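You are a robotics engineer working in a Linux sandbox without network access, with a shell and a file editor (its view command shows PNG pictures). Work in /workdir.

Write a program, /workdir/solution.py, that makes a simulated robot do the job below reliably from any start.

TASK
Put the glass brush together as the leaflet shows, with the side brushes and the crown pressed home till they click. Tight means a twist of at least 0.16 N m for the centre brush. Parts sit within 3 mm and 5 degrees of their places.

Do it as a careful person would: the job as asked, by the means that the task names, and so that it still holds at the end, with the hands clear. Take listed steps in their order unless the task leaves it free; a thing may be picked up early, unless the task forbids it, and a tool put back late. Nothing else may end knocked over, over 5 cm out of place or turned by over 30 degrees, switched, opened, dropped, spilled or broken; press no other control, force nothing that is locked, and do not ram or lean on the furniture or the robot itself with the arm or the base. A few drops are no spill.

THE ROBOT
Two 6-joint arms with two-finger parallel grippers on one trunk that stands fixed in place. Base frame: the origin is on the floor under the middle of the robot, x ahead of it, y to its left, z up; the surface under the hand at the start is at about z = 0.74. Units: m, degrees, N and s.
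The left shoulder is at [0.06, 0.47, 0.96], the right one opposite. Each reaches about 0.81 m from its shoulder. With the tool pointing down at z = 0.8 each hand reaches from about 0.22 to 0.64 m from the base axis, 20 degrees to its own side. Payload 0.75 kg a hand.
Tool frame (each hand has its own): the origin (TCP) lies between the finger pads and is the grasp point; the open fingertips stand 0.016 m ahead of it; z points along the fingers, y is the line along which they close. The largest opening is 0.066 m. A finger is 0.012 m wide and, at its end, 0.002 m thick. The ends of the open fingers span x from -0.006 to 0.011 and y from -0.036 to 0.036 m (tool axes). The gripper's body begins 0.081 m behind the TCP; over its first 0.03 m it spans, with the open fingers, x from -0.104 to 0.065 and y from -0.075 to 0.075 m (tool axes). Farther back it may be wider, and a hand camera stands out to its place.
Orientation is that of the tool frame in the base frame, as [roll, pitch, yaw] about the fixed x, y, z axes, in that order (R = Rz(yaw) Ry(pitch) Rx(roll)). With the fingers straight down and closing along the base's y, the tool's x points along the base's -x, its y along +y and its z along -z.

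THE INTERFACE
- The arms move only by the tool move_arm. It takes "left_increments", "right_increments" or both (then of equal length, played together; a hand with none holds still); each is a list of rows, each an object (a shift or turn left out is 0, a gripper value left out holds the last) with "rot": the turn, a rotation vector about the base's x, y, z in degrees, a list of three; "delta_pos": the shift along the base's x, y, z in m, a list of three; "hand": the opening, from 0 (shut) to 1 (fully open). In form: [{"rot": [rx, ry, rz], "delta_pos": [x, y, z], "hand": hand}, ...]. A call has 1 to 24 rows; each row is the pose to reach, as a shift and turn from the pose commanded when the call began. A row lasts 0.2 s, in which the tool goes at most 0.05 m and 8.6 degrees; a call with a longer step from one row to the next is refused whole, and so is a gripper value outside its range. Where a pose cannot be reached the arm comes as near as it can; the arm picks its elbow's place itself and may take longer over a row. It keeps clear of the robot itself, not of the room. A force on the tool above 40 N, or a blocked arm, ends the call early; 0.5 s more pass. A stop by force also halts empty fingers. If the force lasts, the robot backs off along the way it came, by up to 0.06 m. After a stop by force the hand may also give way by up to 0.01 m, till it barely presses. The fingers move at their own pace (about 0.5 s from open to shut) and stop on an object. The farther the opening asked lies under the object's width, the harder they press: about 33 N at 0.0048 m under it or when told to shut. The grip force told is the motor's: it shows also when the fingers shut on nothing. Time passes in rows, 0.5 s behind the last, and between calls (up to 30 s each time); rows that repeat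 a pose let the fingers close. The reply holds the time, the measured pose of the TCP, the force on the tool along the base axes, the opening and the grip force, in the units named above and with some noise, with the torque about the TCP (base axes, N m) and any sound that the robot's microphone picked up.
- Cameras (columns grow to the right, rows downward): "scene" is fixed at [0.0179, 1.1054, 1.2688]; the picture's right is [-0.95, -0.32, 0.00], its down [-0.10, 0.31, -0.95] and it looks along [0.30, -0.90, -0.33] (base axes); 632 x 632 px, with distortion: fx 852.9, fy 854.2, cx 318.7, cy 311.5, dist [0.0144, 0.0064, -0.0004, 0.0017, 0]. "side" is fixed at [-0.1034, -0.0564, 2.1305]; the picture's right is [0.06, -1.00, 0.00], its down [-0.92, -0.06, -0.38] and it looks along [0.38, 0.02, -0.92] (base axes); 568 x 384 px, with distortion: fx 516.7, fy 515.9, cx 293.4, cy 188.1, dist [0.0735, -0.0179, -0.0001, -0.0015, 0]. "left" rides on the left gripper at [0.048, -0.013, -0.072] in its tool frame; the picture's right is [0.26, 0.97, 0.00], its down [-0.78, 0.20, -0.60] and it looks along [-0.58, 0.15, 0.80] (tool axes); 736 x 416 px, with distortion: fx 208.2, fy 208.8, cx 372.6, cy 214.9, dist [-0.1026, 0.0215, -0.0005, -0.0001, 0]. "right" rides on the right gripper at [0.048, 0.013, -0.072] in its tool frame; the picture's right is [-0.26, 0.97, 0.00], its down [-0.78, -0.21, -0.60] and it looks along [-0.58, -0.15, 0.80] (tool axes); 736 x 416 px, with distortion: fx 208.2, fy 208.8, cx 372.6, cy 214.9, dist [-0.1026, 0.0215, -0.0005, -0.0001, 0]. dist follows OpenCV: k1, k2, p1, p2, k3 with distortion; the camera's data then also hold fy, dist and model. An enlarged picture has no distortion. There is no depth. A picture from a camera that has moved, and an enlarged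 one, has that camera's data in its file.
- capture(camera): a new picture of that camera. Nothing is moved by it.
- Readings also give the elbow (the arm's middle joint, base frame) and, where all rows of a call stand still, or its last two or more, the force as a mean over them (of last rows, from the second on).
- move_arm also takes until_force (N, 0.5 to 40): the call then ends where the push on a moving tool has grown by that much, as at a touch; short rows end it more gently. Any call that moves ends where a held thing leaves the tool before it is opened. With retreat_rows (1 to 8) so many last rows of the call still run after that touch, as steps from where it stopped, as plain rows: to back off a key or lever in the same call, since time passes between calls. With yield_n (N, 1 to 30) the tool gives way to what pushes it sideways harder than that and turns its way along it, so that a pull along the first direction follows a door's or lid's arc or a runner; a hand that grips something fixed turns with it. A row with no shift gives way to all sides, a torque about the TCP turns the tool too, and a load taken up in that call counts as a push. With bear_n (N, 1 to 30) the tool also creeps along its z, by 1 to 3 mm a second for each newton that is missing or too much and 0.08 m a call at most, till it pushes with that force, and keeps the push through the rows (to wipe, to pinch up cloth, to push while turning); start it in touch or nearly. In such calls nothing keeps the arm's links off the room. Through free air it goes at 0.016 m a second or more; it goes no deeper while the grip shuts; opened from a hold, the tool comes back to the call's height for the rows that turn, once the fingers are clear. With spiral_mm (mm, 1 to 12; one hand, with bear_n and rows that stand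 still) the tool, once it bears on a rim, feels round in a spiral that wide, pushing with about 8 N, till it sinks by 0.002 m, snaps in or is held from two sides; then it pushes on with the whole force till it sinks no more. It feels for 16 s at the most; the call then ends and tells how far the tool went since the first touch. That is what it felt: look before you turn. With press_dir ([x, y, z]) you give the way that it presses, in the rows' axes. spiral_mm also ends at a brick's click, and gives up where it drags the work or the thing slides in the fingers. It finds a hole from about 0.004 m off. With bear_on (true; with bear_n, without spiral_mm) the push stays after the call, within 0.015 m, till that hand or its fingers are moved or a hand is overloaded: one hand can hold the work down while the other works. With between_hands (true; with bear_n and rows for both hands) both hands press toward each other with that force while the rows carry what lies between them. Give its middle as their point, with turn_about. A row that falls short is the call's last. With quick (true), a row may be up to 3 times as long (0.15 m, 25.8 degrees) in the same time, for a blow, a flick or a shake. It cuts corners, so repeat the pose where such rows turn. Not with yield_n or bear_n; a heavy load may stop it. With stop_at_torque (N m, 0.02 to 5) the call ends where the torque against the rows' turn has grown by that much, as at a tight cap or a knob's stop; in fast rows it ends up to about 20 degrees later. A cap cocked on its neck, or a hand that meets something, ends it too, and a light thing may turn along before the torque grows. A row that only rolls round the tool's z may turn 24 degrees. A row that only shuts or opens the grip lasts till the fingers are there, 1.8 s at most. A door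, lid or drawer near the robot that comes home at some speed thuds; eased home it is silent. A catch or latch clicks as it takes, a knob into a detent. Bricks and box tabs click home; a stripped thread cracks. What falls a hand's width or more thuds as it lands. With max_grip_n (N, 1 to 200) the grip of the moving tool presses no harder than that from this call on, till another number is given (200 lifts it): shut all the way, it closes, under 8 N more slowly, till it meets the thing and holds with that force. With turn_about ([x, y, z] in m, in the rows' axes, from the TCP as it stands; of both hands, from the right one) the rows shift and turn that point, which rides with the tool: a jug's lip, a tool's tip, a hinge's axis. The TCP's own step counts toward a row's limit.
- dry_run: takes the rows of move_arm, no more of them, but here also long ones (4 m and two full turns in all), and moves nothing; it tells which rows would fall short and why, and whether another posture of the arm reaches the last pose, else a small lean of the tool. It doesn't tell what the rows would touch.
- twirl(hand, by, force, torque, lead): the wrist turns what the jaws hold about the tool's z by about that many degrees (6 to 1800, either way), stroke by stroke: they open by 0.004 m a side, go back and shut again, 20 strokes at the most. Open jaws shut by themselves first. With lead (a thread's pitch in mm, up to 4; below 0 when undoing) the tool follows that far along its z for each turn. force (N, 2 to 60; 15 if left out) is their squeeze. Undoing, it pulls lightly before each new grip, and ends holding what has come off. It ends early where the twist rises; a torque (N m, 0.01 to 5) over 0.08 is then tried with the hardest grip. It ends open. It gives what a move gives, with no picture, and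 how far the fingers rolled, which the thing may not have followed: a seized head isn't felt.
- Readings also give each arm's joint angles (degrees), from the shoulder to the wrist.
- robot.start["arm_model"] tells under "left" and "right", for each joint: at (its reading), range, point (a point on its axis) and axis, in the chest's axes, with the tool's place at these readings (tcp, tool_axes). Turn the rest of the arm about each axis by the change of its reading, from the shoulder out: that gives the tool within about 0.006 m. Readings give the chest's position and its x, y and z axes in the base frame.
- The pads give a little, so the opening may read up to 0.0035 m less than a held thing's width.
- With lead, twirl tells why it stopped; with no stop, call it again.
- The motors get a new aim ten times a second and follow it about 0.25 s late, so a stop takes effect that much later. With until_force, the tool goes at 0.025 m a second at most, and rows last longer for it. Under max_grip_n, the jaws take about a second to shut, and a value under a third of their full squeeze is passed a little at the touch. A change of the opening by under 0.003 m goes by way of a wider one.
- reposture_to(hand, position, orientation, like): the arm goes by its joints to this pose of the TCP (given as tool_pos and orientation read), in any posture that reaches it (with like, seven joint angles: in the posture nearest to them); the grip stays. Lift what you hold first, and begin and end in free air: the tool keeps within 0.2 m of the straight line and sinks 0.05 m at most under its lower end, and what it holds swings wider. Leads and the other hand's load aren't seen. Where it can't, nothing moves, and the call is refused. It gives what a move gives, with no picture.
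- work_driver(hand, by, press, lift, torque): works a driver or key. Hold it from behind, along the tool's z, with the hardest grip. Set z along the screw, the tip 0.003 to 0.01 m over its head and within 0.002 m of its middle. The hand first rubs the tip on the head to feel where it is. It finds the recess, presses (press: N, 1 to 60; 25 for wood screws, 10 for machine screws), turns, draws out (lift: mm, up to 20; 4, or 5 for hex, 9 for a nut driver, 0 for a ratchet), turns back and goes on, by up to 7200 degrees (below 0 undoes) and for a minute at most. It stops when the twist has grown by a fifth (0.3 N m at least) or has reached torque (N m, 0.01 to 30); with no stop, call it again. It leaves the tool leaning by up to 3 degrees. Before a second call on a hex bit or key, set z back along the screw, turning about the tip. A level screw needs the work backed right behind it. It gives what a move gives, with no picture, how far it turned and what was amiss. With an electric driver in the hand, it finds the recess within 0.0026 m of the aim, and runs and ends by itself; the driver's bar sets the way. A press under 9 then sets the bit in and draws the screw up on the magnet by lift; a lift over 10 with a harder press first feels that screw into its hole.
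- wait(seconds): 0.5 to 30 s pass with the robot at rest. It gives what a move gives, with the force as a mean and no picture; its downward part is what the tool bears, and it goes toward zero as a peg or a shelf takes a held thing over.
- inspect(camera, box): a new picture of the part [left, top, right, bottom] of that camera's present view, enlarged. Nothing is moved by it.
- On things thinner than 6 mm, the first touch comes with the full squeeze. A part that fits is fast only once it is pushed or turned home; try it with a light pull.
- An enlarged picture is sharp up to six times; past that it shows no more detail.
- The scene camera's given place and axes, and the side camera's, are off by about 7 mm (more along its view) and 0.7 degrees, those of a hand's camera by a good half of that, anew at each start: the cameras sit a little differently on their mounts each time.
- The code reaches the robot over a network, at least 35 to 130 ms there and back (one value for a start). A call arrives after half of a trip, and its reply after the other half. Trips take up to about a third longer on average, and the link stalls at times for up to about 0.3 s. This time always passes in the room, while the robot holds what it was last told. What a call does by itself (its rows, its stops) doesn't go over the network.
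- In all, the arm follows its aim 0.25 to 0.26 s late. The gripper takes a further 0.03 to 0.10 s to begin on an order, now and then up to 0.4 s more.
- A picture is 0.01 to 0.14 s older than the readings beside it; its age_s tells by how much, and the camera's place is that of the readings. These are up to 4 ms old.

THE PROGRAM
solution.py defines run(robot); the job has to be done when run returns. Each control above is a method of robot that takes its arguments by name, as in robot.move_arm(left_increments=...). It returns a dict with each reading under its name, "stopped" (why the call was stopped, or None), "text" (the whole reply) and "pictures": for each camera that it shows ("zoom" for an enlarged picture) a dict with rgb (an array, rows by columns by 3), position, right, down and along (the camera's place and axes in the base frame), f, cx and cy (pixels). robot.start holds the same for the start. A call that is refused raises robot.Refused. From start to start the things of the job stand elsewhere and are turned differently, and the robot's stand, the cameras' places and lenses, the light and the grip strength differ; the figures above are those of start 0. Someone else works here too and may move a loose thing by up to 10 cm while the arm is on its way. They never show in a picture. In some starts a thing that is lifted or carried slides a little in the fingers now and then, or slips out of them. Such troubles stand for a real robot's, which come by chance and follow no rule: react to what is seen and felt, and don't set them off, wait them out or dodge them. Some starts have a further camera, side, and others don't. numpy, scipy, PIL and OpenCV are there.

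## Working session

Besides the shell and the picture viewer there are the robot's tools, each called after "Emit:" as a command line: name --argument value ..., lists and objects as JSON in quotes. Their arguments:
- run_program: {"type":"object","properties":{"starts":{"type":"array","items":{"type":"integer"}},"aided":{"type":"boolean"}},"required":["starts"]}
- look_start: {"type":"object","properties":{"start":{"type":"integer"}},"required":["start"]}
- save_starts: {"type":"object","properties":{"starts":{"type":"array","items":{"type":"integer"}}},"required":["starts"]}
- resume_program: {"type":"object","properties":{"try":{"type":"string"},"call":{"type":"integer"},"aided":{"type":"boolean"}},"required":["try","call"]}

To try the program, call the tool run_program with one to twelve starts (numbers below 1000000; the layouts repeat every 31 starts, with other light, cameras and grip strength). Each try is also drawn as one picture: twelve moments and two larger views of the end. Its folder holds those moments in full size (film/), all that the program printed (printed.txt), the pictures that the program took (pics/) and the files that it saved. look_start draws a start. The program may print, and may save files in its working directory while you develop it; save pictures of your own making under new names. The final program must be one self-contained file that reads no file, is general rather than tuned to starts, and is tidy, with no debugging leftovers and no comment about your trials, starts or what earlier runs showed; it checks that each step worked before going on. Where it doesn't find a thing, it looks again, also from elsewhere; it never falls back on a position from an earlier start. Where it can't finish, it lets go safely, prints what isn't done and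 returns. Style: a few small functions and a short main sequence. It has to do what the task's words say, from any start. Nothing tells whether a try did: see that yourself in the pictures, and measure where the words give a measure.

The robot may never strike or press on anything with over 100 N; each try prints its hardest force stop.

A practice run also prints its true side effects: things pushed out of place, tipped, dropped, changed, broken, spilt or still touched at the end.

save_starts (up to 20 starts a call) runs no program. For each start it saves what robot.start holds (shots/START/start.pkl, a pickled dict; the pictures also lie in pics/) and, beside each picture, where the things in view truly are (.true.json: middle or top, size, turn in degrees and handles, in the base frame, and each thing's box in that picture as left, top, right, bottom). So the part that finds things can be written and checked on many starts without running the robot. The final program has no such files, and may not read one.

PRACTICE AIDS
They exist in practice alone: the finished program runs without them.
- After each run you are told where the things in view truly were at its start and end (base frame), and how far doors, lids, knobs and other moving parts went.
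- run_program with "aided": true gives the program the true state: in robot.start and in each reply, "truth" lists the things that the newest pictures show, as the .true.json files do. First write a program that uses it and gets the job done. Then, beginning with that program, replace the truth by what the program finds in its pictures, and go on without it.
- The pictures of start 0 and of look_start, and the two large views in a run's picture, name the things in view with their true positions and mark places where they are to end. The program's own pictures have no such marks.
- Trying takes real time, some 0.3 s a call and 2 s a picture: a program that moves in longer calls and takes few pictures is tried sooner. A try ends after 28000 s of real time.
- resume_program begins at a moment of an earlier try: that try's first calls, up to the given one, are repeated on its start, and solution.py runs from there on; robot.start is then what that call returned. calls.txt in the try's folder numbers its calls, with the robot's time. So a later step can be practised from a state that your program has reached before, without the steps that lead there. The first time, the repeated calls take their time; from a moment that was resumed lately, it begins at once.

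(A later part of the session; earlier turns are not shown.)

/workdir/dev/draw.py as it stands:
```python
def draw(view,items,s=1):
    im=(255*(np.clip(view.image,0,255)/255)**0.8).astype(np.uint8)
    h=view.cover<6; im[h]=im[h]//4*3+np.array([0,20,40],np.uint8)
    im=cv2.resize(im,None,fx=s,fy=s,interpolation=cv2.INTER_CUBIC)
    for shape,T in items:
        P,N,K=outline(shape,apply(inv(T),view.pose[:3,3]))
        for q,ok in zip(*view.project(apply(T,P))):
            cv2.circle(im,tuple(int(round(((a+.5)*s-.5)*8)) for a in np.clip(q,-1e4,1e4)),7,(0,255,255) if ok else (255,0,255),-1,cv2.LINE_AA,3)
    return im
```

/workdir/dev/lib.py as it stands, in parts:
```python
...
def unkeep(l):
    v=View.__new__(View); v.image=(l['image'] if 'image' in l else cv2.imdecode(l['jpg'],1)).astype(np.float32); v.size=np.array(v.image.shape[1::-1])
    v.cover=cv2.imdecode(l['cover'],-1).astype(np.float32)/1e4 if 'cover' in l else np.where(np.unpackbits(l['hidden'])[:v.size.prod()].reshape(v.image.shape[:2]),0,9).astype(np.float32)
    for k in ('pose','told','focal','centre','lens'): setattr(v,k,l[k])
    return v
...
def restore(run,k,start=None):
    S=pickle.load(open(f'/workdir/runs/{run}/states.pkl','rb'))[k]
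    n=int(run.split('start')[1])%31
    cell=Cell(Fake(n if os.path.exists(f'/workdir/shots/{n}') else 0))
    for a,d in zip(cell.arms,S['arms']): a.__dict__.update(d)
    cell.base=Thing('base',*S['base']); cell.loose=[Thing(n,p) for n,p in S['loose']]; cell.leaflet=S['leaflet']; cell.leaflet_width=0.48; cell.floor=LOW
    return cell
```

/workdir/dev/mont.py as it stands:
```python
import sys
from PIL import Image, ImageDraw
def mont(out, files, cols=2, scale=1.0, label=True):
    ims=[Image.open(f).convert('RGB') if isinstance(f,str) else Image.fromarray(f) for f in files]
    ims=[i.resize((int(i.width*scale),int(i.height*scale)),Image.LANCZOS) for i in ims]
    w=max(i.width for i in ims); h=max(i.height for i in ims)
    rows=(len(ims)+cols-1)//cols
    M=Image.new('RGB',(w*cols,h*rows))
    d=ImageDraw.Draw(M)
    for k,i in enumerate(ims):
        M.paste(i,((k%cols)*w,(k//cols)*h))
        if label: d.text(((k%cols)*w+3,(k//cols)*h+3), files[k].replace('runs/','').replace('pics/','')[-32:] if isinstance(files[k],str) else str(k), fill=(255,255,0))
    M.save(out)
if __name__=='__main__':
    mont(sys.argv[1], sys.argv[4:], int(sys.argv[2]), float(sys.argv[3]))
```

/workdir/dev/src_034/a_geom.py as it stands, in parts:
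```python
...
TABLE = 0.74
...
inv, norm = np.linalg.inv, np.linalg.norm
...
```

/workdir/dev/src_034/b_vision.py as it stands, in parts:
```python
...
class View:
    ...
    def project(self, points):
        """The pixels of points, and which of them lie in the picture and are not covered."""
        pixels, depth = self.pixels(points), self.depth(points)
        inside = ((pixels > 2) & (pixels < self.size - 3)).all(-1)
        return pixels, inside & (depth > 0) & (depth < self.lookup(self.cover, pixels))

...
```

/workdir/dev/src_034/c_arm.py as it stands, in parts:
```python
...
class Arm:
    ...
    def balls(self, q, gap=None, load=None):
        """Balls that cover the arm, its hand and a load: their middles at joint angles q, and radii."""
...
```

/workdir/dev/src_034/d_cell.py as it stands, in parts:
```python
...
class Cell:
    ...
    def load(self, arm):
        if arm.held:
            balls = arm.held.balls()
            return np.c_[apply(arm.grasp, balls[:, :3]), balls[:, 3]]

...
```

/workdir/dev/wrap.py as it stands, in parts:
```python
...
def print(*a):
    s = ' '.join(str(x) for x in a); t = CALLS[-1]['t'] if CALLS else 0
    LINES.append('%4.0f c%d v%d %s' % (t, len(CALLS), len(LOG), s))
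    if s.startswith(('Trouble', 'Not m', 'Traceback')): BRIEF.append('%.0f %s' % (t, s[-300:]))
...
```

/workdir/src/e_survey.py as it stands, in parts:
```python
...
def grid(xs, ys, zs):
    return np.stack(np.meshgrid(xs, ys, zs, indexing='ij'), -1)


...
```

Emit:
run_program --starts '[130,83,48,81,51,46,42,36,35,69,63,64]' --aided true

```text
start 130: the program ran to its end; ended at 1710 s after 645 calls; force stops 0; side effects: none; picture: runs/034_start130/film.png
truly, at the start (base frame, m): brush base middle [0.446, -0.001, 0.763], turned -88.0 degrees; guide ring middle [0.517, -0.343, 0.754], turned 75.0 degrees; centre brush middle [0.553, -0.22, 0.827], turned 83.0 degrees; crown brush middle [0.601, -0.139, 0.759], turned -56.0 degrees; side brush middle [0.483, 0.387, 0.819], turned -27.0 degrees; side brush middle [0.559, 0.294, 0.819], turned 86.0 degrees; side brush middle [0.439, 0.239, 0.773], turned 34.0 degrees; side brush middle [0.366, 0.132, 0.819], turned 169.0 degrees; side brush board middle [0.422, 0.24, 0.753], turned -94.0 degrees; centre brush board middle [0.429, -0.27, 0.752], turned -91.0 degrees
truly, at the end (base frame, m): brush base middle [0.446, -0.001, 0.763], turned -89.0 degrees; guide ring middle [0.447, 0.0, 0.908], turned -179.0 degrees; centre brush middle [0.446, -0.001, 0.857], turned 105.0 degrees; crown brush middle [0.446, -0.001, 0.951], turned -39.0 degrees; side brush middle [0.404, 0.039, 0.843], turned -58.0 degrees; side brush middle [0.486, 0.042, 0.843], turned 18.0 degrees; side brush middle [0.406, -0.043, 0.843], turned 3.0 degrees; side brush middle [0.488, -0.04, 0.843], turned -151.0 degrees; centre brush board middle [0.429, -0.27, 0.752], turned -91.0 degrees; side brush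 board middle [0.422, 0.24, 0.753], turned -94.0 degrees
mounted 7 cpu 139 |

start 83: the program ran to its end; ended at 1847 s after 678 calls; force stops 0; side effects: none; picture: runs/034_start83/film.png
truly, at the start (base frame, m): brush base middle [0.48, -0.029, 0.763], turned -160.0 degrees; guide ring middle [0.46, -0.394, 0.752], turned 26.0 degrees; centre brush middle [0.454, -0.232, 0.835], turned -57.0 degrees; crown brush middle [0.572, -0.258, 0.759], turned -121.0 degrees; side brush middle [0.438, 0.216, 0.771], turned 155.0 degrees; side brush middle [0.356, 0.167, 0.771], turned -158.0 degrees; side brush middle [0.532, 0.215, 0.819], turned -21.0 degrees; side brush middle [0.383, 0.384, 0.819], turned 148.0 degrees; side brush board middle [0.434, 0.243, 0.753], turned -93.0 degrees; centre brush board middle [0.398, -0.29, 0.752], turned -88.0 degrees
truly, at the end (base frame, m): brush base middle [0.479, -0.028, 0.763], turned -159.0 degrees; guide ring middle [0.479, -0.027, 0.908], turned 21.0 degrees; centre brush middle [0.479, -0.028, 0.857], turned -93.0 degrees; crown brush middle [0.479, -0.028, 0.951], turned -113.0 degrees; side brush middle [0.455, -0.081, 0.843], turned -84.0 degrees; side brush middle [0.532, -0.051, 0.843], turned 18.0 degrees; side brush middle [0.426, -0.005, 0.843], turned -21.0 degrees; side brush middle [0.502, 0.025, 0.843], turned -173.0 degrees; centre brush board middle [0.398, -0.29, 0.752], turned -88.0 degrees; side brush board middle [0.434, 0.243, 0.753], turned -93.0 degrees
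mounted 7 cpu 134 | 1005 the left arm was stopped: stopped in row 10 (left hand): the held thing left the tool; the commanded pose is now the measured one.

start 48: the program ran to its end; ended at 1620 s after 602 calls; force stops 0; side effects: none; picture: runs/034_start48/film.png
truly, at the start (base frame, m): brush base middle [0.496, 0.028, 0.763], turned -6.0 degrees; guide ring middle [0.523, -0.276, 0.753], turned -179.0 degrees; centre brush middle [0.559, -0.158, 0.827], turned 96.0 degrees; crown brush middle [0.444, -0.451, 0.757], turned 5.0 degrees; side brush middle [0.441, 0.367, 0.819], turned 124.0 degrees; side brush middle [0.566, 0.23, 0.819], turned 91.0 degrees; side brush middle [0.458, 0.257, 0.771], turned -126.0 degrees; side brush middle [0.529, 0.346, 0.819], turned 101.0 degrees; side brush board middle [0.435, 0.24, 0.753], turned -90.0 degrees; centre brush board middle [0.419, -0.29, 0.752], turned -84.0 degrees; glass brush leaflet middle [0.755, 0.036, 0.873], turned -74.0 degrees
truly, at the end (base frame, m): brush base middle [0.497, 0.029, 0.763], turned -8.0 degrees; guide ring middle [0.496, 0.03, 0.908], turned -98.0 degrees; centre brush middle [0.497, 0.029, 0.857], turned 125.0 degrees; crown brush middle [0.497, 0.029, 0.951], turned 121.0 degrees; side brush middle [0.543, 0.064, 0.843], turned 143.0 degrees; side brush middle [0.462, 0.075, 0.843], turned 63.0 degrees; side brush middle [0.531, -0.017, 0.843], turned 6.0 degrees; side brush middle [0.45, -0.006, 0.843], turned 168.0 degrees; centre brush board middle [0.419, -0.29, 0.752], turned -84.0 degrees; side brush board middle [0.435, 0.24, 0.753], turned -90.0 degrees
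mounted 7 cpu 131 |

start 81: the program ran to its end; ended at 1794 s after 659 calls; force stops 0; side effects: none; picture: runs/034_start81/film.png
truly, at the start (base frame, m): brush base middle [0.362, -0.155, 0.763], turned -106.0 degrees; guide ring middle [0.457, -0.529, 0.752], turned -19.0 degrees; centre brush middle [0.565, -0.267, 0.767], turned -20.0 degrees; crown brush middle [0.316, -0.422, 0.767], turned -81.0 degrees; side brush middle [0.517, -0.106, 0.763], turned 12.0 degrees; side brush middle [0.363, 0.203, 0.819], turned 66.0 degrees; side brush middle [0.393, 0.119, 0.771], turned -38.0 degrees; side brush middle [0.574, 0.028, 0.763], turned -49.0 degrees; side brush board middle [0.402, 0.079, 0.753], turned -91.0 degrees; centre brush board middle [0.368, -0.454, 0.752], turned -81.0 degrees; glass brush leaflet middle [0.701, -0.2, 0.873], turned -100.0 degrees
truly, at the end (base frame, m): brush base middle [0.362, -0.154, 0.763], turned -108.0 degrees; guide ring middle [0.363, -0.154, 0.908], turned 162.0 degrees; centre brush middle [0.362, -0.154, 0.857], turned 47.0 degrees; crown brush middle [0.362, -0.154, 0.951], turned -149.0 degrees; side brush middle [0.336, -0.103, 0.843], turned 27.0 degrees; side brush middle [0.414, -0.128, 0.843], turned 107.0 degrees; side brush middle [0.311, -0.181, 0.843], turned 56.0 degrees; side brush middle [0.389, -0.206, 0.843], turned -84.0 degrees; centre brush board middle [0.368, -0.454, 0.752], turned -81.0 degrees
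mounted 7 cpu 142 | 983 the right arm was stopped: stopped in row 10 (right hand): the held thing left the tool; the commanded pose is now the measured one.

start 51: the program ran to its end; ended at 1694 s after 610 calls; force stops 0; side effects: none; picture: runs/034_start51/film.png
truly, at the start (base frame, m): brush base middle [0.452, -0.023, 0.763], turned -92.0 degrees; guide ring middle [0.415, -0.388, 0.754], turned 123.0 degrees; centre brush middle [0.574, -0.172, 0.827], turned 144.0 degrees; crown brush middle [0.408, -0.135, 0.757], turned 169.0 degrees; side brush middle [0.409, 0.134, 0.819], turned -72.0 degrees; side brush middle [0.466, 0.227, 0.771], turned -75.0 degrees; side brush middle [0.58, 0.171, 0.819], turned -86.0 degrees; side brush middle [0.474, 0.37, 0.819], turned -2.0 degrees; centre brush board middle [0.435, -0.29, 0.752], turned -90.0 degrees; folded teal t-shirt middle [0.574, 0.876, 0.769], turned -89.0 degrees; folded teal t-shirt middle [0.591, 0.881, 0.749], turned -91.0 degrees
truly, at the end (base frame, m): brush base middle [0.455, -0.025, 0.763], turned -89.0 degrees; guide ring middle [0.456, -0.024, 0.908], turned -89.0 degrees; centre brush middle [0.455, -0.025, 0.857], turned 150.0 degrees; crown brush middle [0.455, -0.025, 0.951], turned 171.0 degrees; side brush middle [0.497, -0.065, 0.843], turned -32.0 degrees; side brush middle [0.415, -0.066, 0.843], turned -38.0 degrees; side brush middle [0.496, 0.017, 0.843], turned -136.0 degrees; side brush middle [0.414, 0.016, 0.843], turned -34.0 degrees; centre brush board middle [0.435, -0.29, 0.752], turned -90.0 degrees; side brush board middle [0.435, 0.24, 0.753], turned -90.0 degrees
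mounted 7 cpu 119 | 1298 the blue brush is not where it was seen.

start 46: the program ran to its end; ended at 1682 s after 616 calls; force stops 0; side effects: none; picture: runs/034_start46/film.png
truly, at the start (base frame, m): brush base middle [0.405, -0.06, 0.763], turned -90.0 degrees; guide ring middle [0.319, -0.445, 0.754], turned -171.0 degrees; centre brush middle [0.538, -0.268, 0.827], turned -86.0 degrees; crown brush middle [0.457, -0.192, 0.759], turned -159.0 degrees; side brush middle [0.448, 0.067, 0.819], turned -73.0 degrees; side brush middle [0.34, 0.317, 0.819], turned 52.0 degrees; side brush middle [0.53, 0.094, 0.819], turned -170.0 degrees; side brush middle [0.469, 0.215, 0.771], turned -175.0 degrees; side brush board middle [0.385, 0.19, 0.753], turned -90.0 degrees; centre brush board middle [0.31, -0.337, 0.752], turned -86.0 degrees; glass brush leaflet middle [0.696, -0.012, 0.873], turned -89.0 degrees
truly, at the end (base frame, m): brush base middle [0.407, -0.065, 0.763], turned -93.0 degrees; guide ring middle [0.408, -0.065, 0.908], turned -3.0 degrees; centre brush middle [0.407, -0.065, 0.857], turned -74.0 degrees; crown brush middle [0.407, -0.065, 0.951], turned -145.0 degrees; side brush middle [0.369, -0.022, 0.843], turned -79.0 degrees; side brush middle [0.364, -0.103, 0.843], turned 138.0 degrees; side brush middle [0.451, -0.026, 0.843], turned 154.0 degrees; side brush middle [0.446, -0.108, 0.843], turned -33.0 degrees; centre brush board middle [0.31, -0.337, 0.752], turned -86.0 degrees; side brush board middle [0.385, 0.19, 0.753], turned -90.0 degrees
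mounted 7 cpu 123 |

start 42: the program ran to its end; ended at 1836 s after 662 calls; force stops 5, the hardest at 40 N; side effects: none; picture: runs/034_start42/film.png
truly, at the start (base frame, m): brush base middle [0.39, -0.009, 0.763], turned 4.0 degrees; guide ring middle [0.535, -0.36, 0.754], turned -152.0 degrees; centre brush middle [0.479, -0.164, 0.835], turned -91.0 degrees; crown brush middle [0.518, 0.029, 0.759], turned 94.0 degrees; side brush middle [0.375, 0.331, 0.771], turned -93.0 degrees; side brush middle [0.573, 0.335, 0.819], turned -114.0 degrees; side brush middle [0.529, 0.208, 0.771], turned -162.0 degrees; side brush middle [0.554, 0.097, 0.819], turned 122.0 degrees; side brush board middle [0.45, 0.245, 0.753], turned -92.0 degrees; centre brush board middle [0.444, -0.29, 0.752], turned -85.0 degrees
truly, at the end (base frame, m): brush base middle [0.381, 0.0, 0.763], turned -4.0 degrees; guide ring middle [0.535, -0.36, 0.754], turned -152.0 degrees; centre brush middle [0.381, 0.0, 0.857], turned -86.0 degrees; crown brush middle [0.381, 0.0, 0.951], turned 85.0 degrees; side brush middle [0.337, -0.038, 0.843], turned -95.0 degrees; side brush middle [0.573, 0.335, 0.819], turned -114.0 degrees; side brush middle [0.367, -0.6, 0.763], turned 85.0 degrees; side brush middle [0.425, 0.038, 0.843], turned 49.0 degrees; centre brush board middle [0.444, -0.29, 0.752], turned -85.0 degrees; side brush board middle [0.454, 0.238, 0.753], turned -92.0 degrees
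mounted 4 cpu 154 | 1270 the left arm was stopped: stopped in row 12 (left hand): the held thing left the tool; the commanded pose is now the measured one. 1411 the right arm was stopped: stopped in row 4 (right hand): the force on the tool passed its limit at 40 N (the readings are from after the stop); the commanded pose is now the measured one. 1503 the right arm was stopped: stopped in row 3 (right hand): the force on the tool passed its limit at 40 N (the readings are from after the stop); the commanded pose is now the measured one. 1621 the right arm was stopped: stopped in row 3 (right hand): the force on the tool passed its limit at 40 N (the readings are from after the stop); the commanded pose is now the measured one. 1726 the right arm was stopped: stopped in row 4 (right hand): the force on the tool passed its limit at 40 N (the readings are from after the stop); the commanded pose is now the me

start 36: the program ran to its end; ended at 1641 s after 560 calls; force stops 0; side effects: none; picture: runs/034_start36/film.png
truly, at the start (base frame, m): brush base middle [0.355, -0.06, 0.763], turned -90.0 degrees; guide ring middle [0.359, -0.392, 0.754], turned 67.0 degrees; centre brush middle [0.442, -0.201, 0.827], turned 101.0 degrees; crown brush middle [0.272, -0.192, 0.759], turned 44.0 degrees; side brush middle [0.44, 0.151, 0.819], turned -19.0 degrees; side brush middle [0.448, 0.283, 0.819], turned -53.0 degrees; side brush middle [0.302, 0.064, 0.819], turned 81.0 degrees; side brush middle [0.351, 0.283, 0.771], turned 102.0 degrees; side brush board middle [0.338, 0.202, 0.753], turned -88.0 degrees; glass brush leaflet middle [0.642, -0.095, 0.873], turned -85.0 degrees; centre brush board middle [0.389, -0.389, 0.752], turned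 -105.0 degrees
truly, at the end (base frame, m): brush base middle [0.356, -0.063, 0.763], turned -93.0 degrees; guide ring middle [0.355, -0.062, 0.908], turned -92.0 degrees; centre brush middle [0.356, -0.063, 0.857], turned 105.0 degrees; crown brush middle [0.356, -0.063, 0.951], turned 52.0 degrees; side brush middle [0.316, -0.02, 0.843], turned -32.0 degrees; side brush middle [0.398, -0.024, 0.843], turned 163.0 degrees; side brush middle [0.313, -0.102, 0.843], turned 62.0 degrees; side brush middle [0.395, -0.106, 0.843], turned 20.0 degrees; centre brush board middle [0.389, -0.389, 0.752], turned -105.0 degrees; side brush board middle [0.338, 0.202, 0.753], turned -88.0 degrees
mounted 7 cpu 150 |

start 35: the program ran to its end; ended at 1502 s after 539 calls; force stops 0; side effects: none; picture: runs/034_start35/film.png
truly, at the start (base frame, m): brush base middle [0.355, -0.11, 0.763], turned -90.0 degrees; guide ring middle [0.337, -0.521, 0.754], turned -80.0 degrees; centre brush middle [0.446, -0.25, 0.827], turned 24.0 degrees; crown brush middle [0.244, -0.411, 0.767], turned -51.0 degrees; side brush middle [0.32, 0.267, 0.819], turned -34.0 degrees; side brush middle [0.579, 0.161, 0.763], turned -177.0 degrees; side brush middle [0.466, 0.051, 0.819], turned 162.0 degrees; side brush middle [0.353, 0.027, 0.819], turned -136.0 degrees; side brush board middle [0.335, 0.14, 0.753], turned -90.0 degrees; centre brush board middle [0.303, -0.41, 0.752], turned -69.0 degrees; glass brush leaflet middle [0.654, -0.073, 0.873], turned -103.0 degrees
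truly, at the end (base frame, m): brush base middle [0.354, -0.107, 0.763], turned -92.0 degrees; guide ring middle [0.354, -0.107, 0.908], turned 178.0 degrees; centre brush middle [0.354, -0.107, 0.857], turned 42.0 degrees; crown brush middle [0.354, -0.107, 0.951], turned -119.0 degrees; side brush middle [0.315, -0.064, 0.843], turned 56.0 degrees; side brush middle [0.397, -0.068, 0.843], turned 21.0 degrees; side brush middle [0.311, -0.146, 0.843], turned 119.0 degrees; side brush middle [0.393, -0.15, 0.843], turned -36.0 degrees; centre brush board middle [0.303, -0.41, 0.752], turned -69.0 degrees
mounted 7 cpu 130 |

start 69: the program ran to its end; ended at 1647 s after 573 calls; force stops 0; side effects: none; picture: runs/034_start69/film.png
truly, at the start (base frame, m): brush base middle [0.38, -0.146, 0.763], turned 78.0 degrees; guide ring middle [0.531, -0.466, 0.753], turned -172.0 degrees; centre brush middle [0.582, -0.253, 0.827], turned -5.0 degrees; crown brush middle [0.418, -0.453, 0.767], turned 17.0 degrees; side brush middle [0.364, 0.119, 0.772], turned -34.0 degrees; side brush middle [0.437, 0.28, 0.819], turned -140.0 degrees; side brush middle [0.564, 0.053, 0.819], turned 27.0 degrees; side brush middle [0.561, 0.229, 0.763], turned -24.0 degrees; side brush board middle [0.435, 0.14, 0.753], turned -90.0 degrees; centre brush board middle [0.42, -0.449, 0.752], turned -73.0 degrees; glass brush leaflet middle [0.76, -0.103, 0.873], turned -96.0 degrees
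truly, at the end (base frame, m): brush base middle [0.38, -0.145, 0.763], turned 77.0 degrees; guide ring middle [0.38, -0.144, 0.908], turned -13.0 degrees; centre brush middle [0.38, -0.145, 0.857], turned -4.0 degrees; crown brush middle [0.38, -0.145, 0.951], turned 61.0 degrees; side brush middle [0.349, -0.096, 0.843], turned -96.0 degrees; side brush middle [0.331, -0.176, 0.843], turned -102.0 degrees; side brush middle [0.429, -0.114, 0.843], turned 11.0 degrees; side brush middle [0.411, -0.194, 0.843], turned -124.0 degrees; centre brush board middle [0.42, -0.449, 0.752], turned -73.0 degrees
mounted 7 cpu 114 |

start 63: the program ran to its end; ended at 1620 s after 589 calls; force stops 0; side effects: none; picture: runs/034_start63/film.png
truly, at the start (base frame, m): brush base middle [0.467, -0.054, 0.763], turned -80.0 degrees; guide ring middle [0.383, -0.472, 0.753], turned 130.0 degrees; centre brush middle [0.568, -0.37, 0.767], turned -101.0 degrees; crown brush middle [0.535, -0.213, 0.759], turned 121.0 degrees; side brush middle [0.331, 0.159, 0.771], turned -177.0 degrees; side brush middle [0.318, -0.069, 0.819], turned -63.0 degrees; side brush middle [0.463, 0.327, 0.819], turned -95.0 degrees; side brush middle [0.527, 0.153, 0.819], turned 18.0 degrees; side brush board middle [0.324, 0.178, 0.753], turned -91.0 degrees; centre brush board middle [0.38, -0.338, 0.752], turned -92.0 degrees; glass brush leaflet middle [0.698, -0.061, 0.873], turned -96.0 degrees
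truly, at the end (base frame, m): brush base middle [0.465, -0.052, 0.763], turned -83.0 degrees; guide ring middle [0.466, -0.051, 0.908], turned -83.0 degrees; centre brush middle [0.465, -0.052, 0.857], turned -29.0 degrees; crown brush middle [0.465, -0.052, 0.951], turned 138.0 degrees; side brush middle [0.511, -0.087, 0.843], turned 98.0 degrees; side brush middle [0.43, -0.097, 0.843], turned -71.0 degrees; side brush middle [0.501, -0.006, 0.843], turned -74.0 degrees; side brush middle [0.419, -0.016, 0.843], turned 11.0 degrees; centre brush board middle [0.38, -0.338, 0.752], turned -92.0 degrees; side brush board middle [0.324, 0.178, 0.753], turned -91.0 degrees
mounted 7 cpu 114 |

start 64: the program ran to its end; ended at 1729 s after 596 calls; force stops 0; side effects: none; picture: runs/034_start64/film.png
truly, at the start (base frame, m): brush base middle [0.476, -0.114, 0.763], turned -89.0 degrees; guide ring middle [0.485, -0.483, 0.753], turned -120.0 degrees; centre brush middle [0.582, -0.307, 0.827], turned 116.0 degrees; crown brush middle [0.469, -0.267, 0.767], turned 88.0 degrees; side brush middle [0.566, 0.148, 0.819], turned 12.0 degrees; side brush middle [0.367, 0.273, 0.819], turned -176.0 degrees; side brush middle [0.525, 0.063, 0.819], turned 170.0 degrees; side brush middle [0.503, 0.279, 0.819], turned -116.0 degrees; side brush board middle [0.407, 0.114, 0.753], turned -73.0 degrees; centre brush board middle [0.421, -0.395, 0.752], turned -86.0 degrees; glass brush leaflet middle [0.766, -0.174, 0.873], turned -98.0 degrees
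truly, at the end (base frame, m): brush base middle [0.477, -0.111, 0.763], turned -91.0 degrees; guide ring middle [0.478, -0.111, 0.908], turned -1.0 degrees; centre brush middle [0.477, -0.111, 0.857], turned 136.0 degrees; crown brush middle [0.477, -0.111, 0.951], turned 170.0 degrees; side brush middle [0.437, -0.07, 0.843], turned -28.0 degrees; side brush middle [0.519, -0.071, 0.843], turned -126.0 degrees; side brush middle [0.435, -0.152, 0.843], turned -129.0 degrees; side brush middle [0.517, -0.153, 0.843], turned -54.0 degrees; centre brush board middle [0.421, -0.395, 0.752], turned -86.0 degrees
mounted 7 cpu 155 |
```

```bash
cd /workdir && grep -vE "^ *[0-9]+ c[0-9]+ v[0-9]+ +(miss|tighten)" runs/034_start42/lines.txt | cut -c1-200 | awk '$1>1200 && $1<1520'; echo; grep -B6 -A12 "Trouble" runs/034_start51/lines.txt | cut -c1-170; grep "blue" runs/034_start51/lines.txt | head; cat /tmp/r.py
```

```text
1207 c370 v63  see base 2 mid [ 0.6 -0.8  0.7] rot [-0.1 -0.  -0.3] s0.65 n1376
1207 c370 v65  see red br 2 mid [0.1 0.1 0.3] rot [-0.2 -0.1 -0. ] s0.65 n395
1207 c370 v65   above seat 0.3
1207 c370 v65 The red brush is mounted.
1236 c376 v65  find blue b 2 [535.9 208.3 770.8] up0.01 s0.67 357
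1236 c376 v67 take blue brush left 80 False
1249 c379 v67  see blue b 1 mid [-0.  -0.2  0.3] rot [ 0.1 -0.   0. ] s0.70 n204
1256 c383 v68   grip t1256 [ 5.6 -2.6  9.3] F [ 0.  -0.7 14.2] w43.8 
1260 c385 v68 pass 10
1270 c387 v68 Trouble: the left arm was stopped: stopped in row 12 (left hand): the held thing left the tool; the commanded pose is now the measured one.
1351 c408 v76  find base 8 [386.7   2.7 856. ] up1.00 s0.66 1356
1351 c408 v76  find blue b 8 [ 284.8 -140.3 1059.3] up-0.87 s0.24 15
1351 c408 v76  find blue b 8 [ 372.9 -597.3  764.8] up-0.00 s0.72 652
1351 c408 v76  find blue b 8 [580.9 338.1 819.3] up1.00 s0.50 197
1351 c408 v76  find guide  8 [ 540.9 -357.1  755.7] up0.99 s0.73 722
1378 c411 v76  see blue b 2 mid [ 0.5  0.5 -1.6] rot [1.  0.3 0. ] s0.65 n487
1397 c414 v78  find blue b 2 [ 373.6 -597.8  762.1] up0.00 s0.70 369
1397 c414 v80 take blue brush right 90 True
1410 c417 v80  see blue b 1 mid [-0.2 -0.2  0. ] rot [-0.1 -0.  -0. ] s0.66 n208
1411 c418 v81 Trouble: the right arm was stopped: stopped in row 4 (right hand): the force on the tool passed its limit at 40 N (the readings are from after the stop); the commanded pose is now the me
1471 c433 v89  find base 8 [386.9   1.6 854.6] up1.00 s0.62 1558
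1471 c433 v89  find blue b 8 [ 372.2 -598.5  762.6] up0.01 s0.68 697
1471 c433 v89  find blue b 8 [580.2 336.8 817.2] up1.00 s0.57 196
1471 c433 v89  find guide  8 [ 541.1 -357.7  755.2] up0.99 s0.71 888
1494 c436 v89  find blue b 2 [ 373.  -597.3  762. ] up-0.00 s0.70 346
1494 c436 v91 take blue brush right 90 True
1502 c438 v91  see blue b 1 mid [ 0.4 -0.5 -0. ] rot [-0.  0.  0.] s0.66 n204
1503 c439 v92 Trouble: the right arm was stopped: stopped in row 3 (right hand): the force on the tool passed its limit at 40 N (the readings are from after the stop); the commanded pose is now the me

1272 c381 v67  see base 2 mid [-0.3  0.   0. ] rot [-0.1 -0.  -0.1] s0.67 n1749
1272 c381 v69  see blue b 2 mid [ 0.1 -0.2 -0. ] rot [ 0.1 -0.   0. ] s0.64 n288
1272 c381 v69   above seat -0.0
1272 c381 v69 The blue brush is mounted.
1298 c386 v69  find blue b 2 [460.1 233.  771.8] up-0.03 s0.24 131
1298 c386 v71  find blue b 2 [438.5 229.6 771.9] up0.00 s0.74 348
1298 c386 v71 Trouble: the blue brush is not where it was seen.
1385 c406 v79  find base 8 [454.6 -17.7 854.9] up1.00 s0.65 1725
1385 c406 v79  find blue b 8 [437.7 229.4 772.7] up0.01 s0.60 559
1385 c406 v79  find guide  8 [ 419.9 -385.6  752.9] up1.00 s0.72 667
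1408 c409 v79  find blue b 2 [438.5 229.2 771.4] up0.00 s0.69 369
1408 c409 v81 take blue brush left 90 False
1423 c413 v81  see blue b 1 mid [-0.8 -0.1  0.9] rot [-0.2  0.1 -0. ] s0.71 n227
1427 c415 v82   grip t1427 [-0.  -0.2 -0. ] F [ 0.  -0.3  0. ] w44.2 
1430 c416 v82 pass 5
1455 c421 v82  see blue b 2 mid [-0.7  0.   0.4] rot [0.2 0.4 0. ] s0.67 n478
1465 c424 v84  see blue b 1 mid [-0.3 -0.7  2. ] rot [ 0.2  0.1 -0. ] s0.73 n167
1472 c428 v85   grip t1472 [ 0.2 -0.6 -1.5] F [1.9 4.8 0.7] w16.5 
1507 c439 v85  see blue b 2 mid [ 1.4  0.3 -0.9] rot [-0.6  0.3 -0. ] s0.70 n392
 276 c65 v8  find blue b 8 [583.8 175.7 818.2] up1.00 s0.70 417
 276 c65 v8  find blue b 8 [468.8 231.8 769.7] up0.00 s0.70 510
 388 c86 v16  see blue b 2 mid [-0.8 -0.2  1.1] rot [-0.2  0.3 -0. ] s0.67 n412
 403 c89 v18  see blue b 2 mid [-0.4 -0.4  2. ] rot [ 0.2 -0.1  0. ] s0.73 n550
1181 c348 v62  find blue b 2 [582.8 175.2 819.5] up1.00 s0.73 378
1181 c348 v64 take blue brush left 25 True
1191 c351 v64  see blue b 1 mid [-0.7  0.4  0.6] rot [-0.  -0.1 -0. ] s0.73 n188
1223 c361 v65  see blue b 2 mid [ 0.3 -2.8  1.7] rot [ 0.4  0.1 -0. ] s0.59 n259
1272 c381 v69  see blue b 2 mid [ 0.1 -0.2 -0. ] rot [ 0.1 -0.   0. ] s0.64 n288
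1272 c381 v69 The blue brush is mounted.
from lib import *
run=sys.argv[1]; a,b=int(sys.argv[2]),int(sys.argv[3])
C=pickle.load(open(f'runs/{run}/calls.pkl','rb'))
for i in range(a,b):
    c=C[i]; rows=list(c['options'].values())[0]
    print(i,c['side'],'t%.0f'%c['t'],len(rows),'q',c['q']/DEG,'aim-q',(c['aim']-c['q'])/DEG,'F',c['force'],'M',c['moment'],'w%.1f'%(c['width']*1e3),c['grip'],c['stopped'], [l for l in c['text'].split('\n') if 'heard' in l])
```

View /workdir/runs/034_start42/film.png

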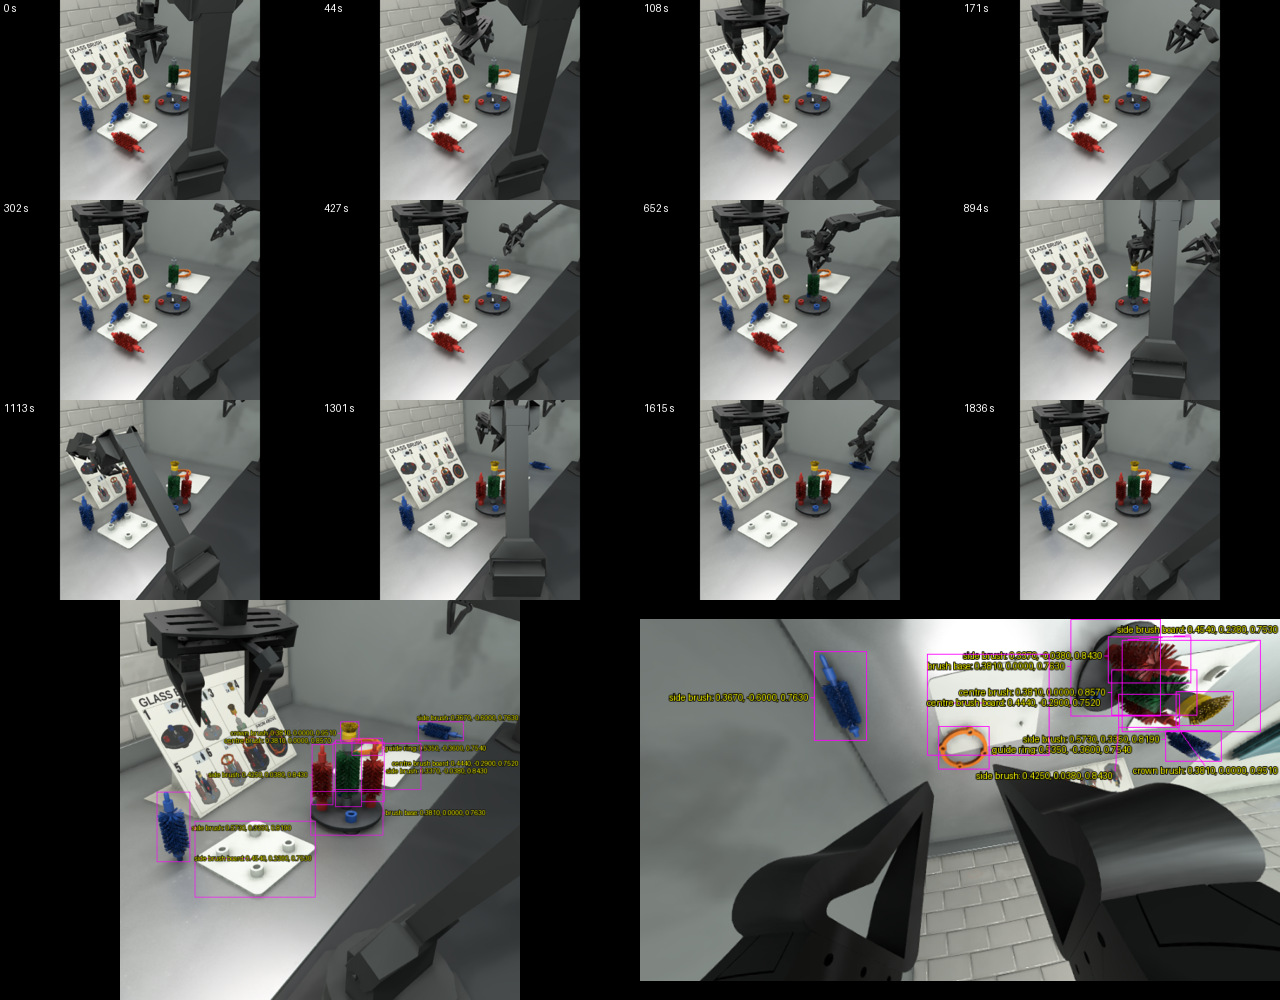

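```bash
cd /workdir && export PYTHONPATH=$PYTHONPATH:dev && python3 /tmp/r.py 034_start42 376 390 | cut -c1-260; python3 /tmp/r.py 034_start42 414 420 | cut -c1-260; cat > /tmp/t.py <<'P'
from lib import *
C=pickle.load(open('runs/034_start42/calls.pkl','rb'))
for i in (379,380,381,382,416,417,438):
    print(i,C[i]['tool'][:3].round(3).tolist())
cell=restore('034_start42',-1)
arm=cell.arms[1]
for i in (416,417,438):
    p,r=arm.balls(C[i]['q'],0.034)
    k=(p[:,1]-r).argmin(); print(i,k,p[k].round(3).tolist(),r[k],(p[k,1]-r[k]).round(3), 'low',(p[:,2]-r).min().round(3))
print(C[417]['text'])
L=pickle.load(open('runs/034_start42/log.pkl','rb'))
mont('/tmp/a.png',[draw(unkeep(L[k]),L[k]['items']) for k in (65,66,67,78,79,80)],3,1)
P
python3 /tmp/t.py; grep -h " grip t" runs/03[124]*/lines.txt | python3 -c "
import sys,re,numpy as np
E=[]
for l in sys.stdin:
    m=re.findall(r'\[([^\]]*)\]',l); e=np.array(m[0].split(),float); f=np.array(m[1].split(),float); w=float(re.search(r'w([\d.]+)',l).group(1)); E.append((np.linalg.norm(e),*e,f[2],w))
E=np.array(sorted(E)); np.set_printoptions(precision=1,suppress=True); print(len(E)); print(E[-22:])"
```

```text
376 left t1243 24 q [-37.77  31.18  91.4   32.83  57.31 -22.09] aim-q [ 0.31 -0.02 -1.23 -0.18  0.01  0.2 ] F [-10.2   6.9   1.4] M [0.21 0.13 0.1 ] w62.5 0.1 None []
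377 left t1247 17 q [-31.37  36.04  80.07   2.79  50.46  37.19] aim-q [ 0.02 -1.23 -0.9  -0.16  0.26 -0.29] F [ 1.3 -1.4 -0.9] M [0.14 0.2  0.01] w62.5 0.1 None []
378 left t1249 6 q [-30.94  38.07  82.4    2.64  46.28  37.17] aim-q [ 0.15 -1.4  -0.58  0.07 -0.08  0.01] F [-4.1  1.5 -0.7] M [ 0.05 -0.02 -0.02] w62.5 0.0 None []
379 left t1251 8 q [-30.49  42.33  79.93   2.48  43.76  37.65] aim-q [-0.11 -0.63 -0.43  0.28 -0.37 -0.46] F [-9.   4.3  8.1] M [ 0.06  0.4  -0.08] w62.7 0.5 None []
380 left t1253 5 q [-30.61  42.47  79.69   2.95  43.75  37.21] aim-q [ 0.02 -0.77 -0.2  -0.19 -0.36 -0.02] F [-13.7   8.6  11.8] M [-0.11  0.09 -0.15] w62.7 0.5 None []
381 left t1255 5 q [-30.52  42.46  79.75   2.62  43.33  37.67] aim-q [-0.08 -0.76 -0.25  0.15  0.06 -0.48] F [-4.1  2.9 19.7] M [-0.01  0.86 -0.05] w62.7 0.5 None []
382 left t1256 3 q [-30.53  42.66  79.74   2.8   42.8   37.48] aim-q [-0.07 -1.61 -0.45 -0.14  0.55 -0.29] F [ 0.  -0.7 14.2] M [0.31 0.23 0.01] w43.8 29.9 None []
383 left t1258 9 q [-30.64  40.15  80.02   2.64  48.49  37.83] aim-q [ 0.03 -3.46 -1.82 -0.2   1.26 -0.12] F [ 9.2 -5.5 -0.7] M [0.21 0.21 0.02] w43.8 30.0 None []
384 left t1260 6 q [-30.68  39.14  79.1    2.54  52.12  37.82] aim-q [-0.22 -2.81 -1.25 -0.04  0.14  0.04] F [-1.5  1.6 -0.8] M [0.09 0.24 0.  ] w43.8 29.2 None []
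385 left t1267 24 q [-53.44  18.82  74.14 -60.22  37.26 -38.85] aim-q [-0.16  0.01 -1.96  2.48  0.28 -3.62] F [ 1.8 -0.6  3.8] M [ 0.12  0.02 -0.23] w42.5 25.6 None []
386 left t1270 18 q [-60.39  24.55  82.57 -76.96  32.4  -78.18] aim-q [ 0.   -1.72 -0.55  0.    0.    0.  ] F [ 4.5 -8.  -2.8] M [-0.03  0.14 -0.2 ] w0.0 20.9 stopped in row 12 (left hand): the held thing left the tool; the commanded pose is now the measured o
387 left t1272 3 q [-60.43  24.48  82.66 -77.05  32.18 -77.72] aim-q [ 0.05 -1.65 -0.63  0.09  0.22 -0.46] F [ 4.1 -7.7 -3.1] M [ 0.02 -0.17  0.19] w61.8 0.0 None []
388 left t1274 8 q [-58.11  17.77  89.01 -78.3   34.01 -74.79] aim-q [-0.08 -0.72 -0.29 -0.17  0.07 -0.48] F [ 5.1 -7.6  2. ] M [ 0.05 -0.03 -0.1 ] w61.8 0.1 None []
389 left t1279 24 q [-21.77 -19.03 102.86 -11.03  76.76 -11.76] aim-q [ 0.73 -1.38 -0.45 -0.07  1.04  1.16] F [ 8.5 -4.1  5.5] M [-0.14 -0.2   0.07] w61.8 0.1 None []
414 right t1404 24 q [  6.75  15.22 130.12 -31.26  55.62 -44.31] aim-q [ 0.37 -1.73  0.03 -0.23  0.26  1.42] F [10.6  3.2 -5.2] M [-0.23  0.2   0.01] w35.4 0.1 None []
415 right t1408 15 q [ -6.71   3.81 140.2  -23.45  37.89   8.36] aim-q [ 0.73 -0.88 -0.5  -0.15  0.84  1.18] F [ 8.2 -0.9 -2. ] M [ 0.01  0.3  -0.1 ] w35.4 0.1 None []
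416 right t1410 7 q [-13.6    8.38 136.67 -24.1   35.86   3.14] aim-q [-0.6  -0.09 -1.34 -0.77  0.15 -0.36] F [-8.5 13.6  3.5] M [-1.43 -0.31 -0.14] w35.4 0.1 None []
417 right t1411 8 q [-13.44  10.33 136.45 -25.02  34.12   3.59] aim-q [ 0.   -0.91 -0.55  0.    0.    0.  ] F [ 0.3  0.7 -2.5] M [-0.08 -0.28  0.07] w35.4 0.2 stopped in row 4 (right hand): the force on the tool passed its limit at 40 N (the readings are from 
418 right t1413 7 q [ -8.84   6.24 132.8  -21.02  42.92   2.9 ] aim-q [ 0.05 -1.05 -0.84  0.03 -0.22  0.34] F [-0.6 -0.3 -3. ] M [ 0.03 -0.04 -0.03] w35.4 0.0 None []
419 right t1418 23 q [ 15.1  -25.25 104.78  -0.1   85.58   0.01] aim-q [-0.1  -0.54 -0.33  0.1  -0.58 -0.01] F [ 1.8  0.1 -0.5] M [-0.02  0.24  0.05] w35.4 0.1 None []
379 [[-0.268, 0.929, 0.257, 0.541], [0.947, 0.303, -0.105, 0.194], [-0.176, 0.215, -0.961, 0.79]]
380 [[-0.268, 0.927, 0.261, 0.542], [0.948, 0.303, -0.102, 0.193], [-0.174, 0.22, -0.96, 0.79]]
381 [[-0.264, 0.927, 0.265, 0.543], [0.947, 0.301, -0.109, 0.193], [-0.18, 0.222, -0.958, 0.791]]
382 [[-0.264, 0.926, 0.27, 0.544], [0.947, 0.302, -0.11, 0.192], [-0.184, 0.227, -0.956, 0.789]]
416 [[-0.996, 0.085, -0.013, 0.324], [0.086, 0.976, -0.2, -0.58], [-0.004, -0.2, -0.98, 0.806]]
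417 [[-0.997, 0.071, -0.01, 0.327], [0.071, 0.977, -0.2, -0.579], [-0.005, -0.2, -0.98, 0.797]]
438 [[-0.998, 0.063, 0.007, 0.333], [0.06, 0.976, -0.209, -0.58], [-0.02, -0.208, -0.978, 0.8]]
416 54 [0.333, -0.622, 0.904] 0.017 -0.639 low 0.786
417 54 [0.337, -0.621, 0.895] 0.017 -0.638 low 0.777
438 54 [0.342, -0.621, 0.899] 0.017 -0.638 low 0.781
t: 1411.1
left_tool_pos: [0.3245, 0.4, 1.1125]
left_orientation: [179.8, 15.7, 164.6]
left_force: [1.4, -0.4, 0.2]
left_moment: [0.01, 0.03, 0.02]
left_width: 0.0618
left_gripper_force: 0.0
left_joint angles: [14.9, -25.7, 0.0, 106.4, -0.1, 83.7, -0.6]
left_elbow: [-0.0138, 0.4901, 1.2561]
right_tool_pos: [0.3241, -0.5818, 0.7995]
right_orientation: [-166.4, -2.5, -176.4]
right_force: [0.3, 0.7, -2.5]
right_moment: [-0.08, -0.28, 0.07]
right_width: 0.0354
right_gripper_force: 0.2
right_joint angles: [-13.4, 10.4, 0.0, 136.4, -25.0, 34.1, 3.5]
right_elbow: [0.17, -0.4962, 1.2439]
right joints allow a turn about the tool's z of: [170.0, -180.0]
chest position: [0.0002, 0.0001, 0.9601]
chest axes: [[1.0, 0.0, 0.0], [0.0, 1.0, 0.0], [0.0, 0.0, 1.0]]
stops so far: 1, the hardest at 40 N
stopped in row 4 (right hand): the force on the tool passed its limit at 40 N (the readings are from after the stop); the commanded pose is now the measured one
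240
[[ 2.1  1.5 -1.   1.  -0.1 43.9]
 [ 2.1  1.4 -1.   1.2  0.2 16.5]
 [ 2.1  0.4 -0.5 -2.  -0.2 16.5]
 [ 2.1  2.1  0.3  0.3 -0.1 52.2]
 [ 2.2  1.1 -0.5  1.8  2.4 44.1]
 [ 2.3  1.7  0.8  1.3  2.8 28.8]
 [ 2.3  2.2  0.3 -0.6 -0.1 44.2]
 [ 2.4  0.7  1.7  1.5 -0.6 16.3]
 [ 2.5  0.9 -1.1  2.1 -0.1 16.6]
 [ 2.6 -1.4  0.9 -2.  -0.6 16.5]
 [ 2.6 -0.4 -2.5 -0.7  0.6 16.7]
 [ 2.8  2.1  0.3  1.9 -0.1 16.6]
 [ 2.9  2.3  0.5  1.7  0.3 31.3]
 [ 3.1  1.3  2.5  1.2  0.5 30.2]
 [ 3.1  2.6  0.6  1.6 -0.5 52.9]
 [ 4.3  1.9 -1.8  3.4 10.1 44.3]
 [ 4.3  1.9  1.1  3.7  0.3 16.5]
 [ 4.5  2.5 -0.7  3.7  1.  44.4]
 [ 4.8  1.2 -2.4  4.   8.1 16.5]
 [ 5.7  3.3  0.9  4.5 18.6 31.3]
 [ 8.5  3.4 -1.6  7.6 12.4 44.6]
 [11.2  5.6 -2.6  9.3 14.2 43.8]]
```

View /tmp/a.png

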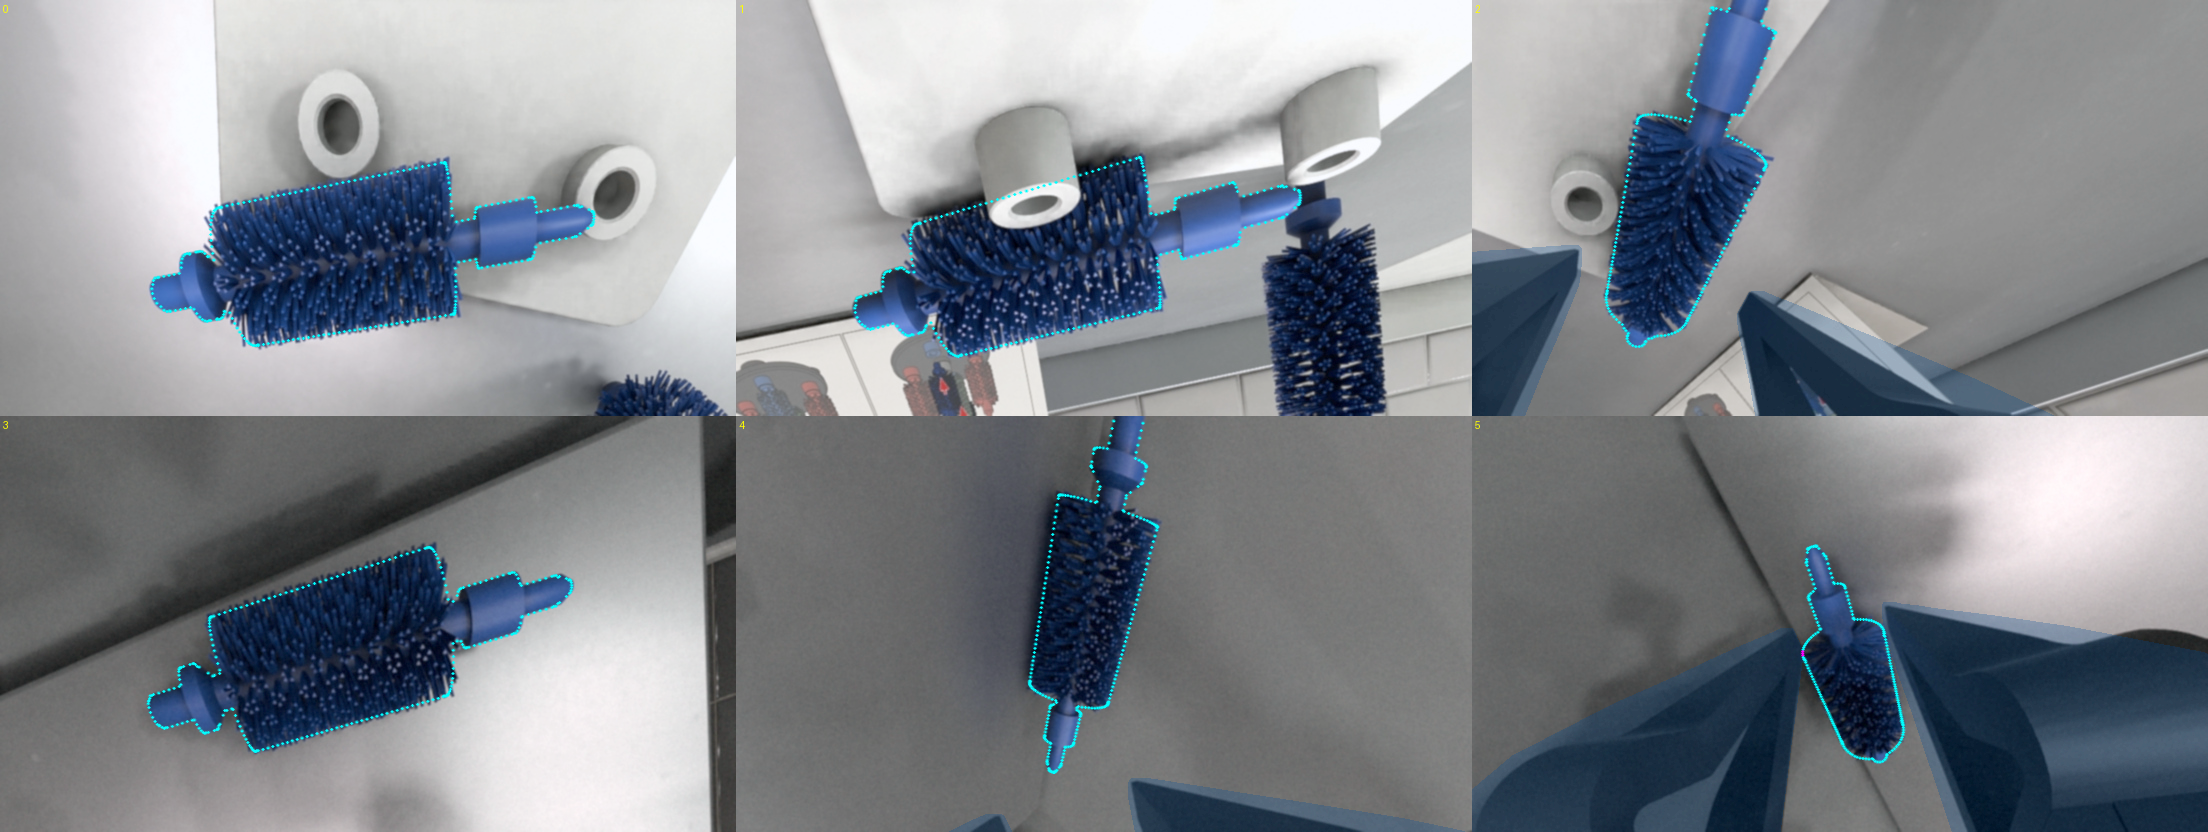

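```bash
cd /workdir && export PYTHONPATH=$PYTHONPATH:dev && cat > /tmp/t.py <<'P'
from lib import *
ims=[]
runs=sorted(glob.glob('runs/03[24]_*'))
for run in runs:
    L=[l for l in pickle.load(open(run+'/log.pkl','rb')) if l['tag']=='wide'][:8]
    xs=np.arange(0.2,0.8,0.004); ys=np.arange(-0.85,-0.45,0.002)
    P=grid(xs,ys,[TABLE])[:,:,0]
    best=None
    for l in L:
        v=unkeep(l); px,ok=v.project(P)
        if best is None or ok.sum()>best[0]: best=(ok.sum(),v,px,ok)
    _,v,px,ok=best
    im=cv2.remap(v.image,px[...,0].astype(np.float32),px[...,1].astype(np.float32),cv2.INTER_LINEAR)*ok[...,None]
    g=im.mean(2)[ok]; im=np.clip(im*130/np.median(g),0,255).astype(np.uint8)
    im=cv2.resize(im,None,fx=1.5,fy=1.5)
    for y in (-.6,-.65,-.7): 
        c=int((y+.85)/.002*1.5); im[:14,c]=(255,0,0); im[-14:,c]=(255,0,0)
    cv2.putText(im,str(int(run.split('start')[1])%31),(2,40),0,.7,(255,255,0),2)
    ims.append(im)
mont('/tmp/a.png',ims,6,1)
P
python3 /tmp/t.py
```

```text
(no output)
```

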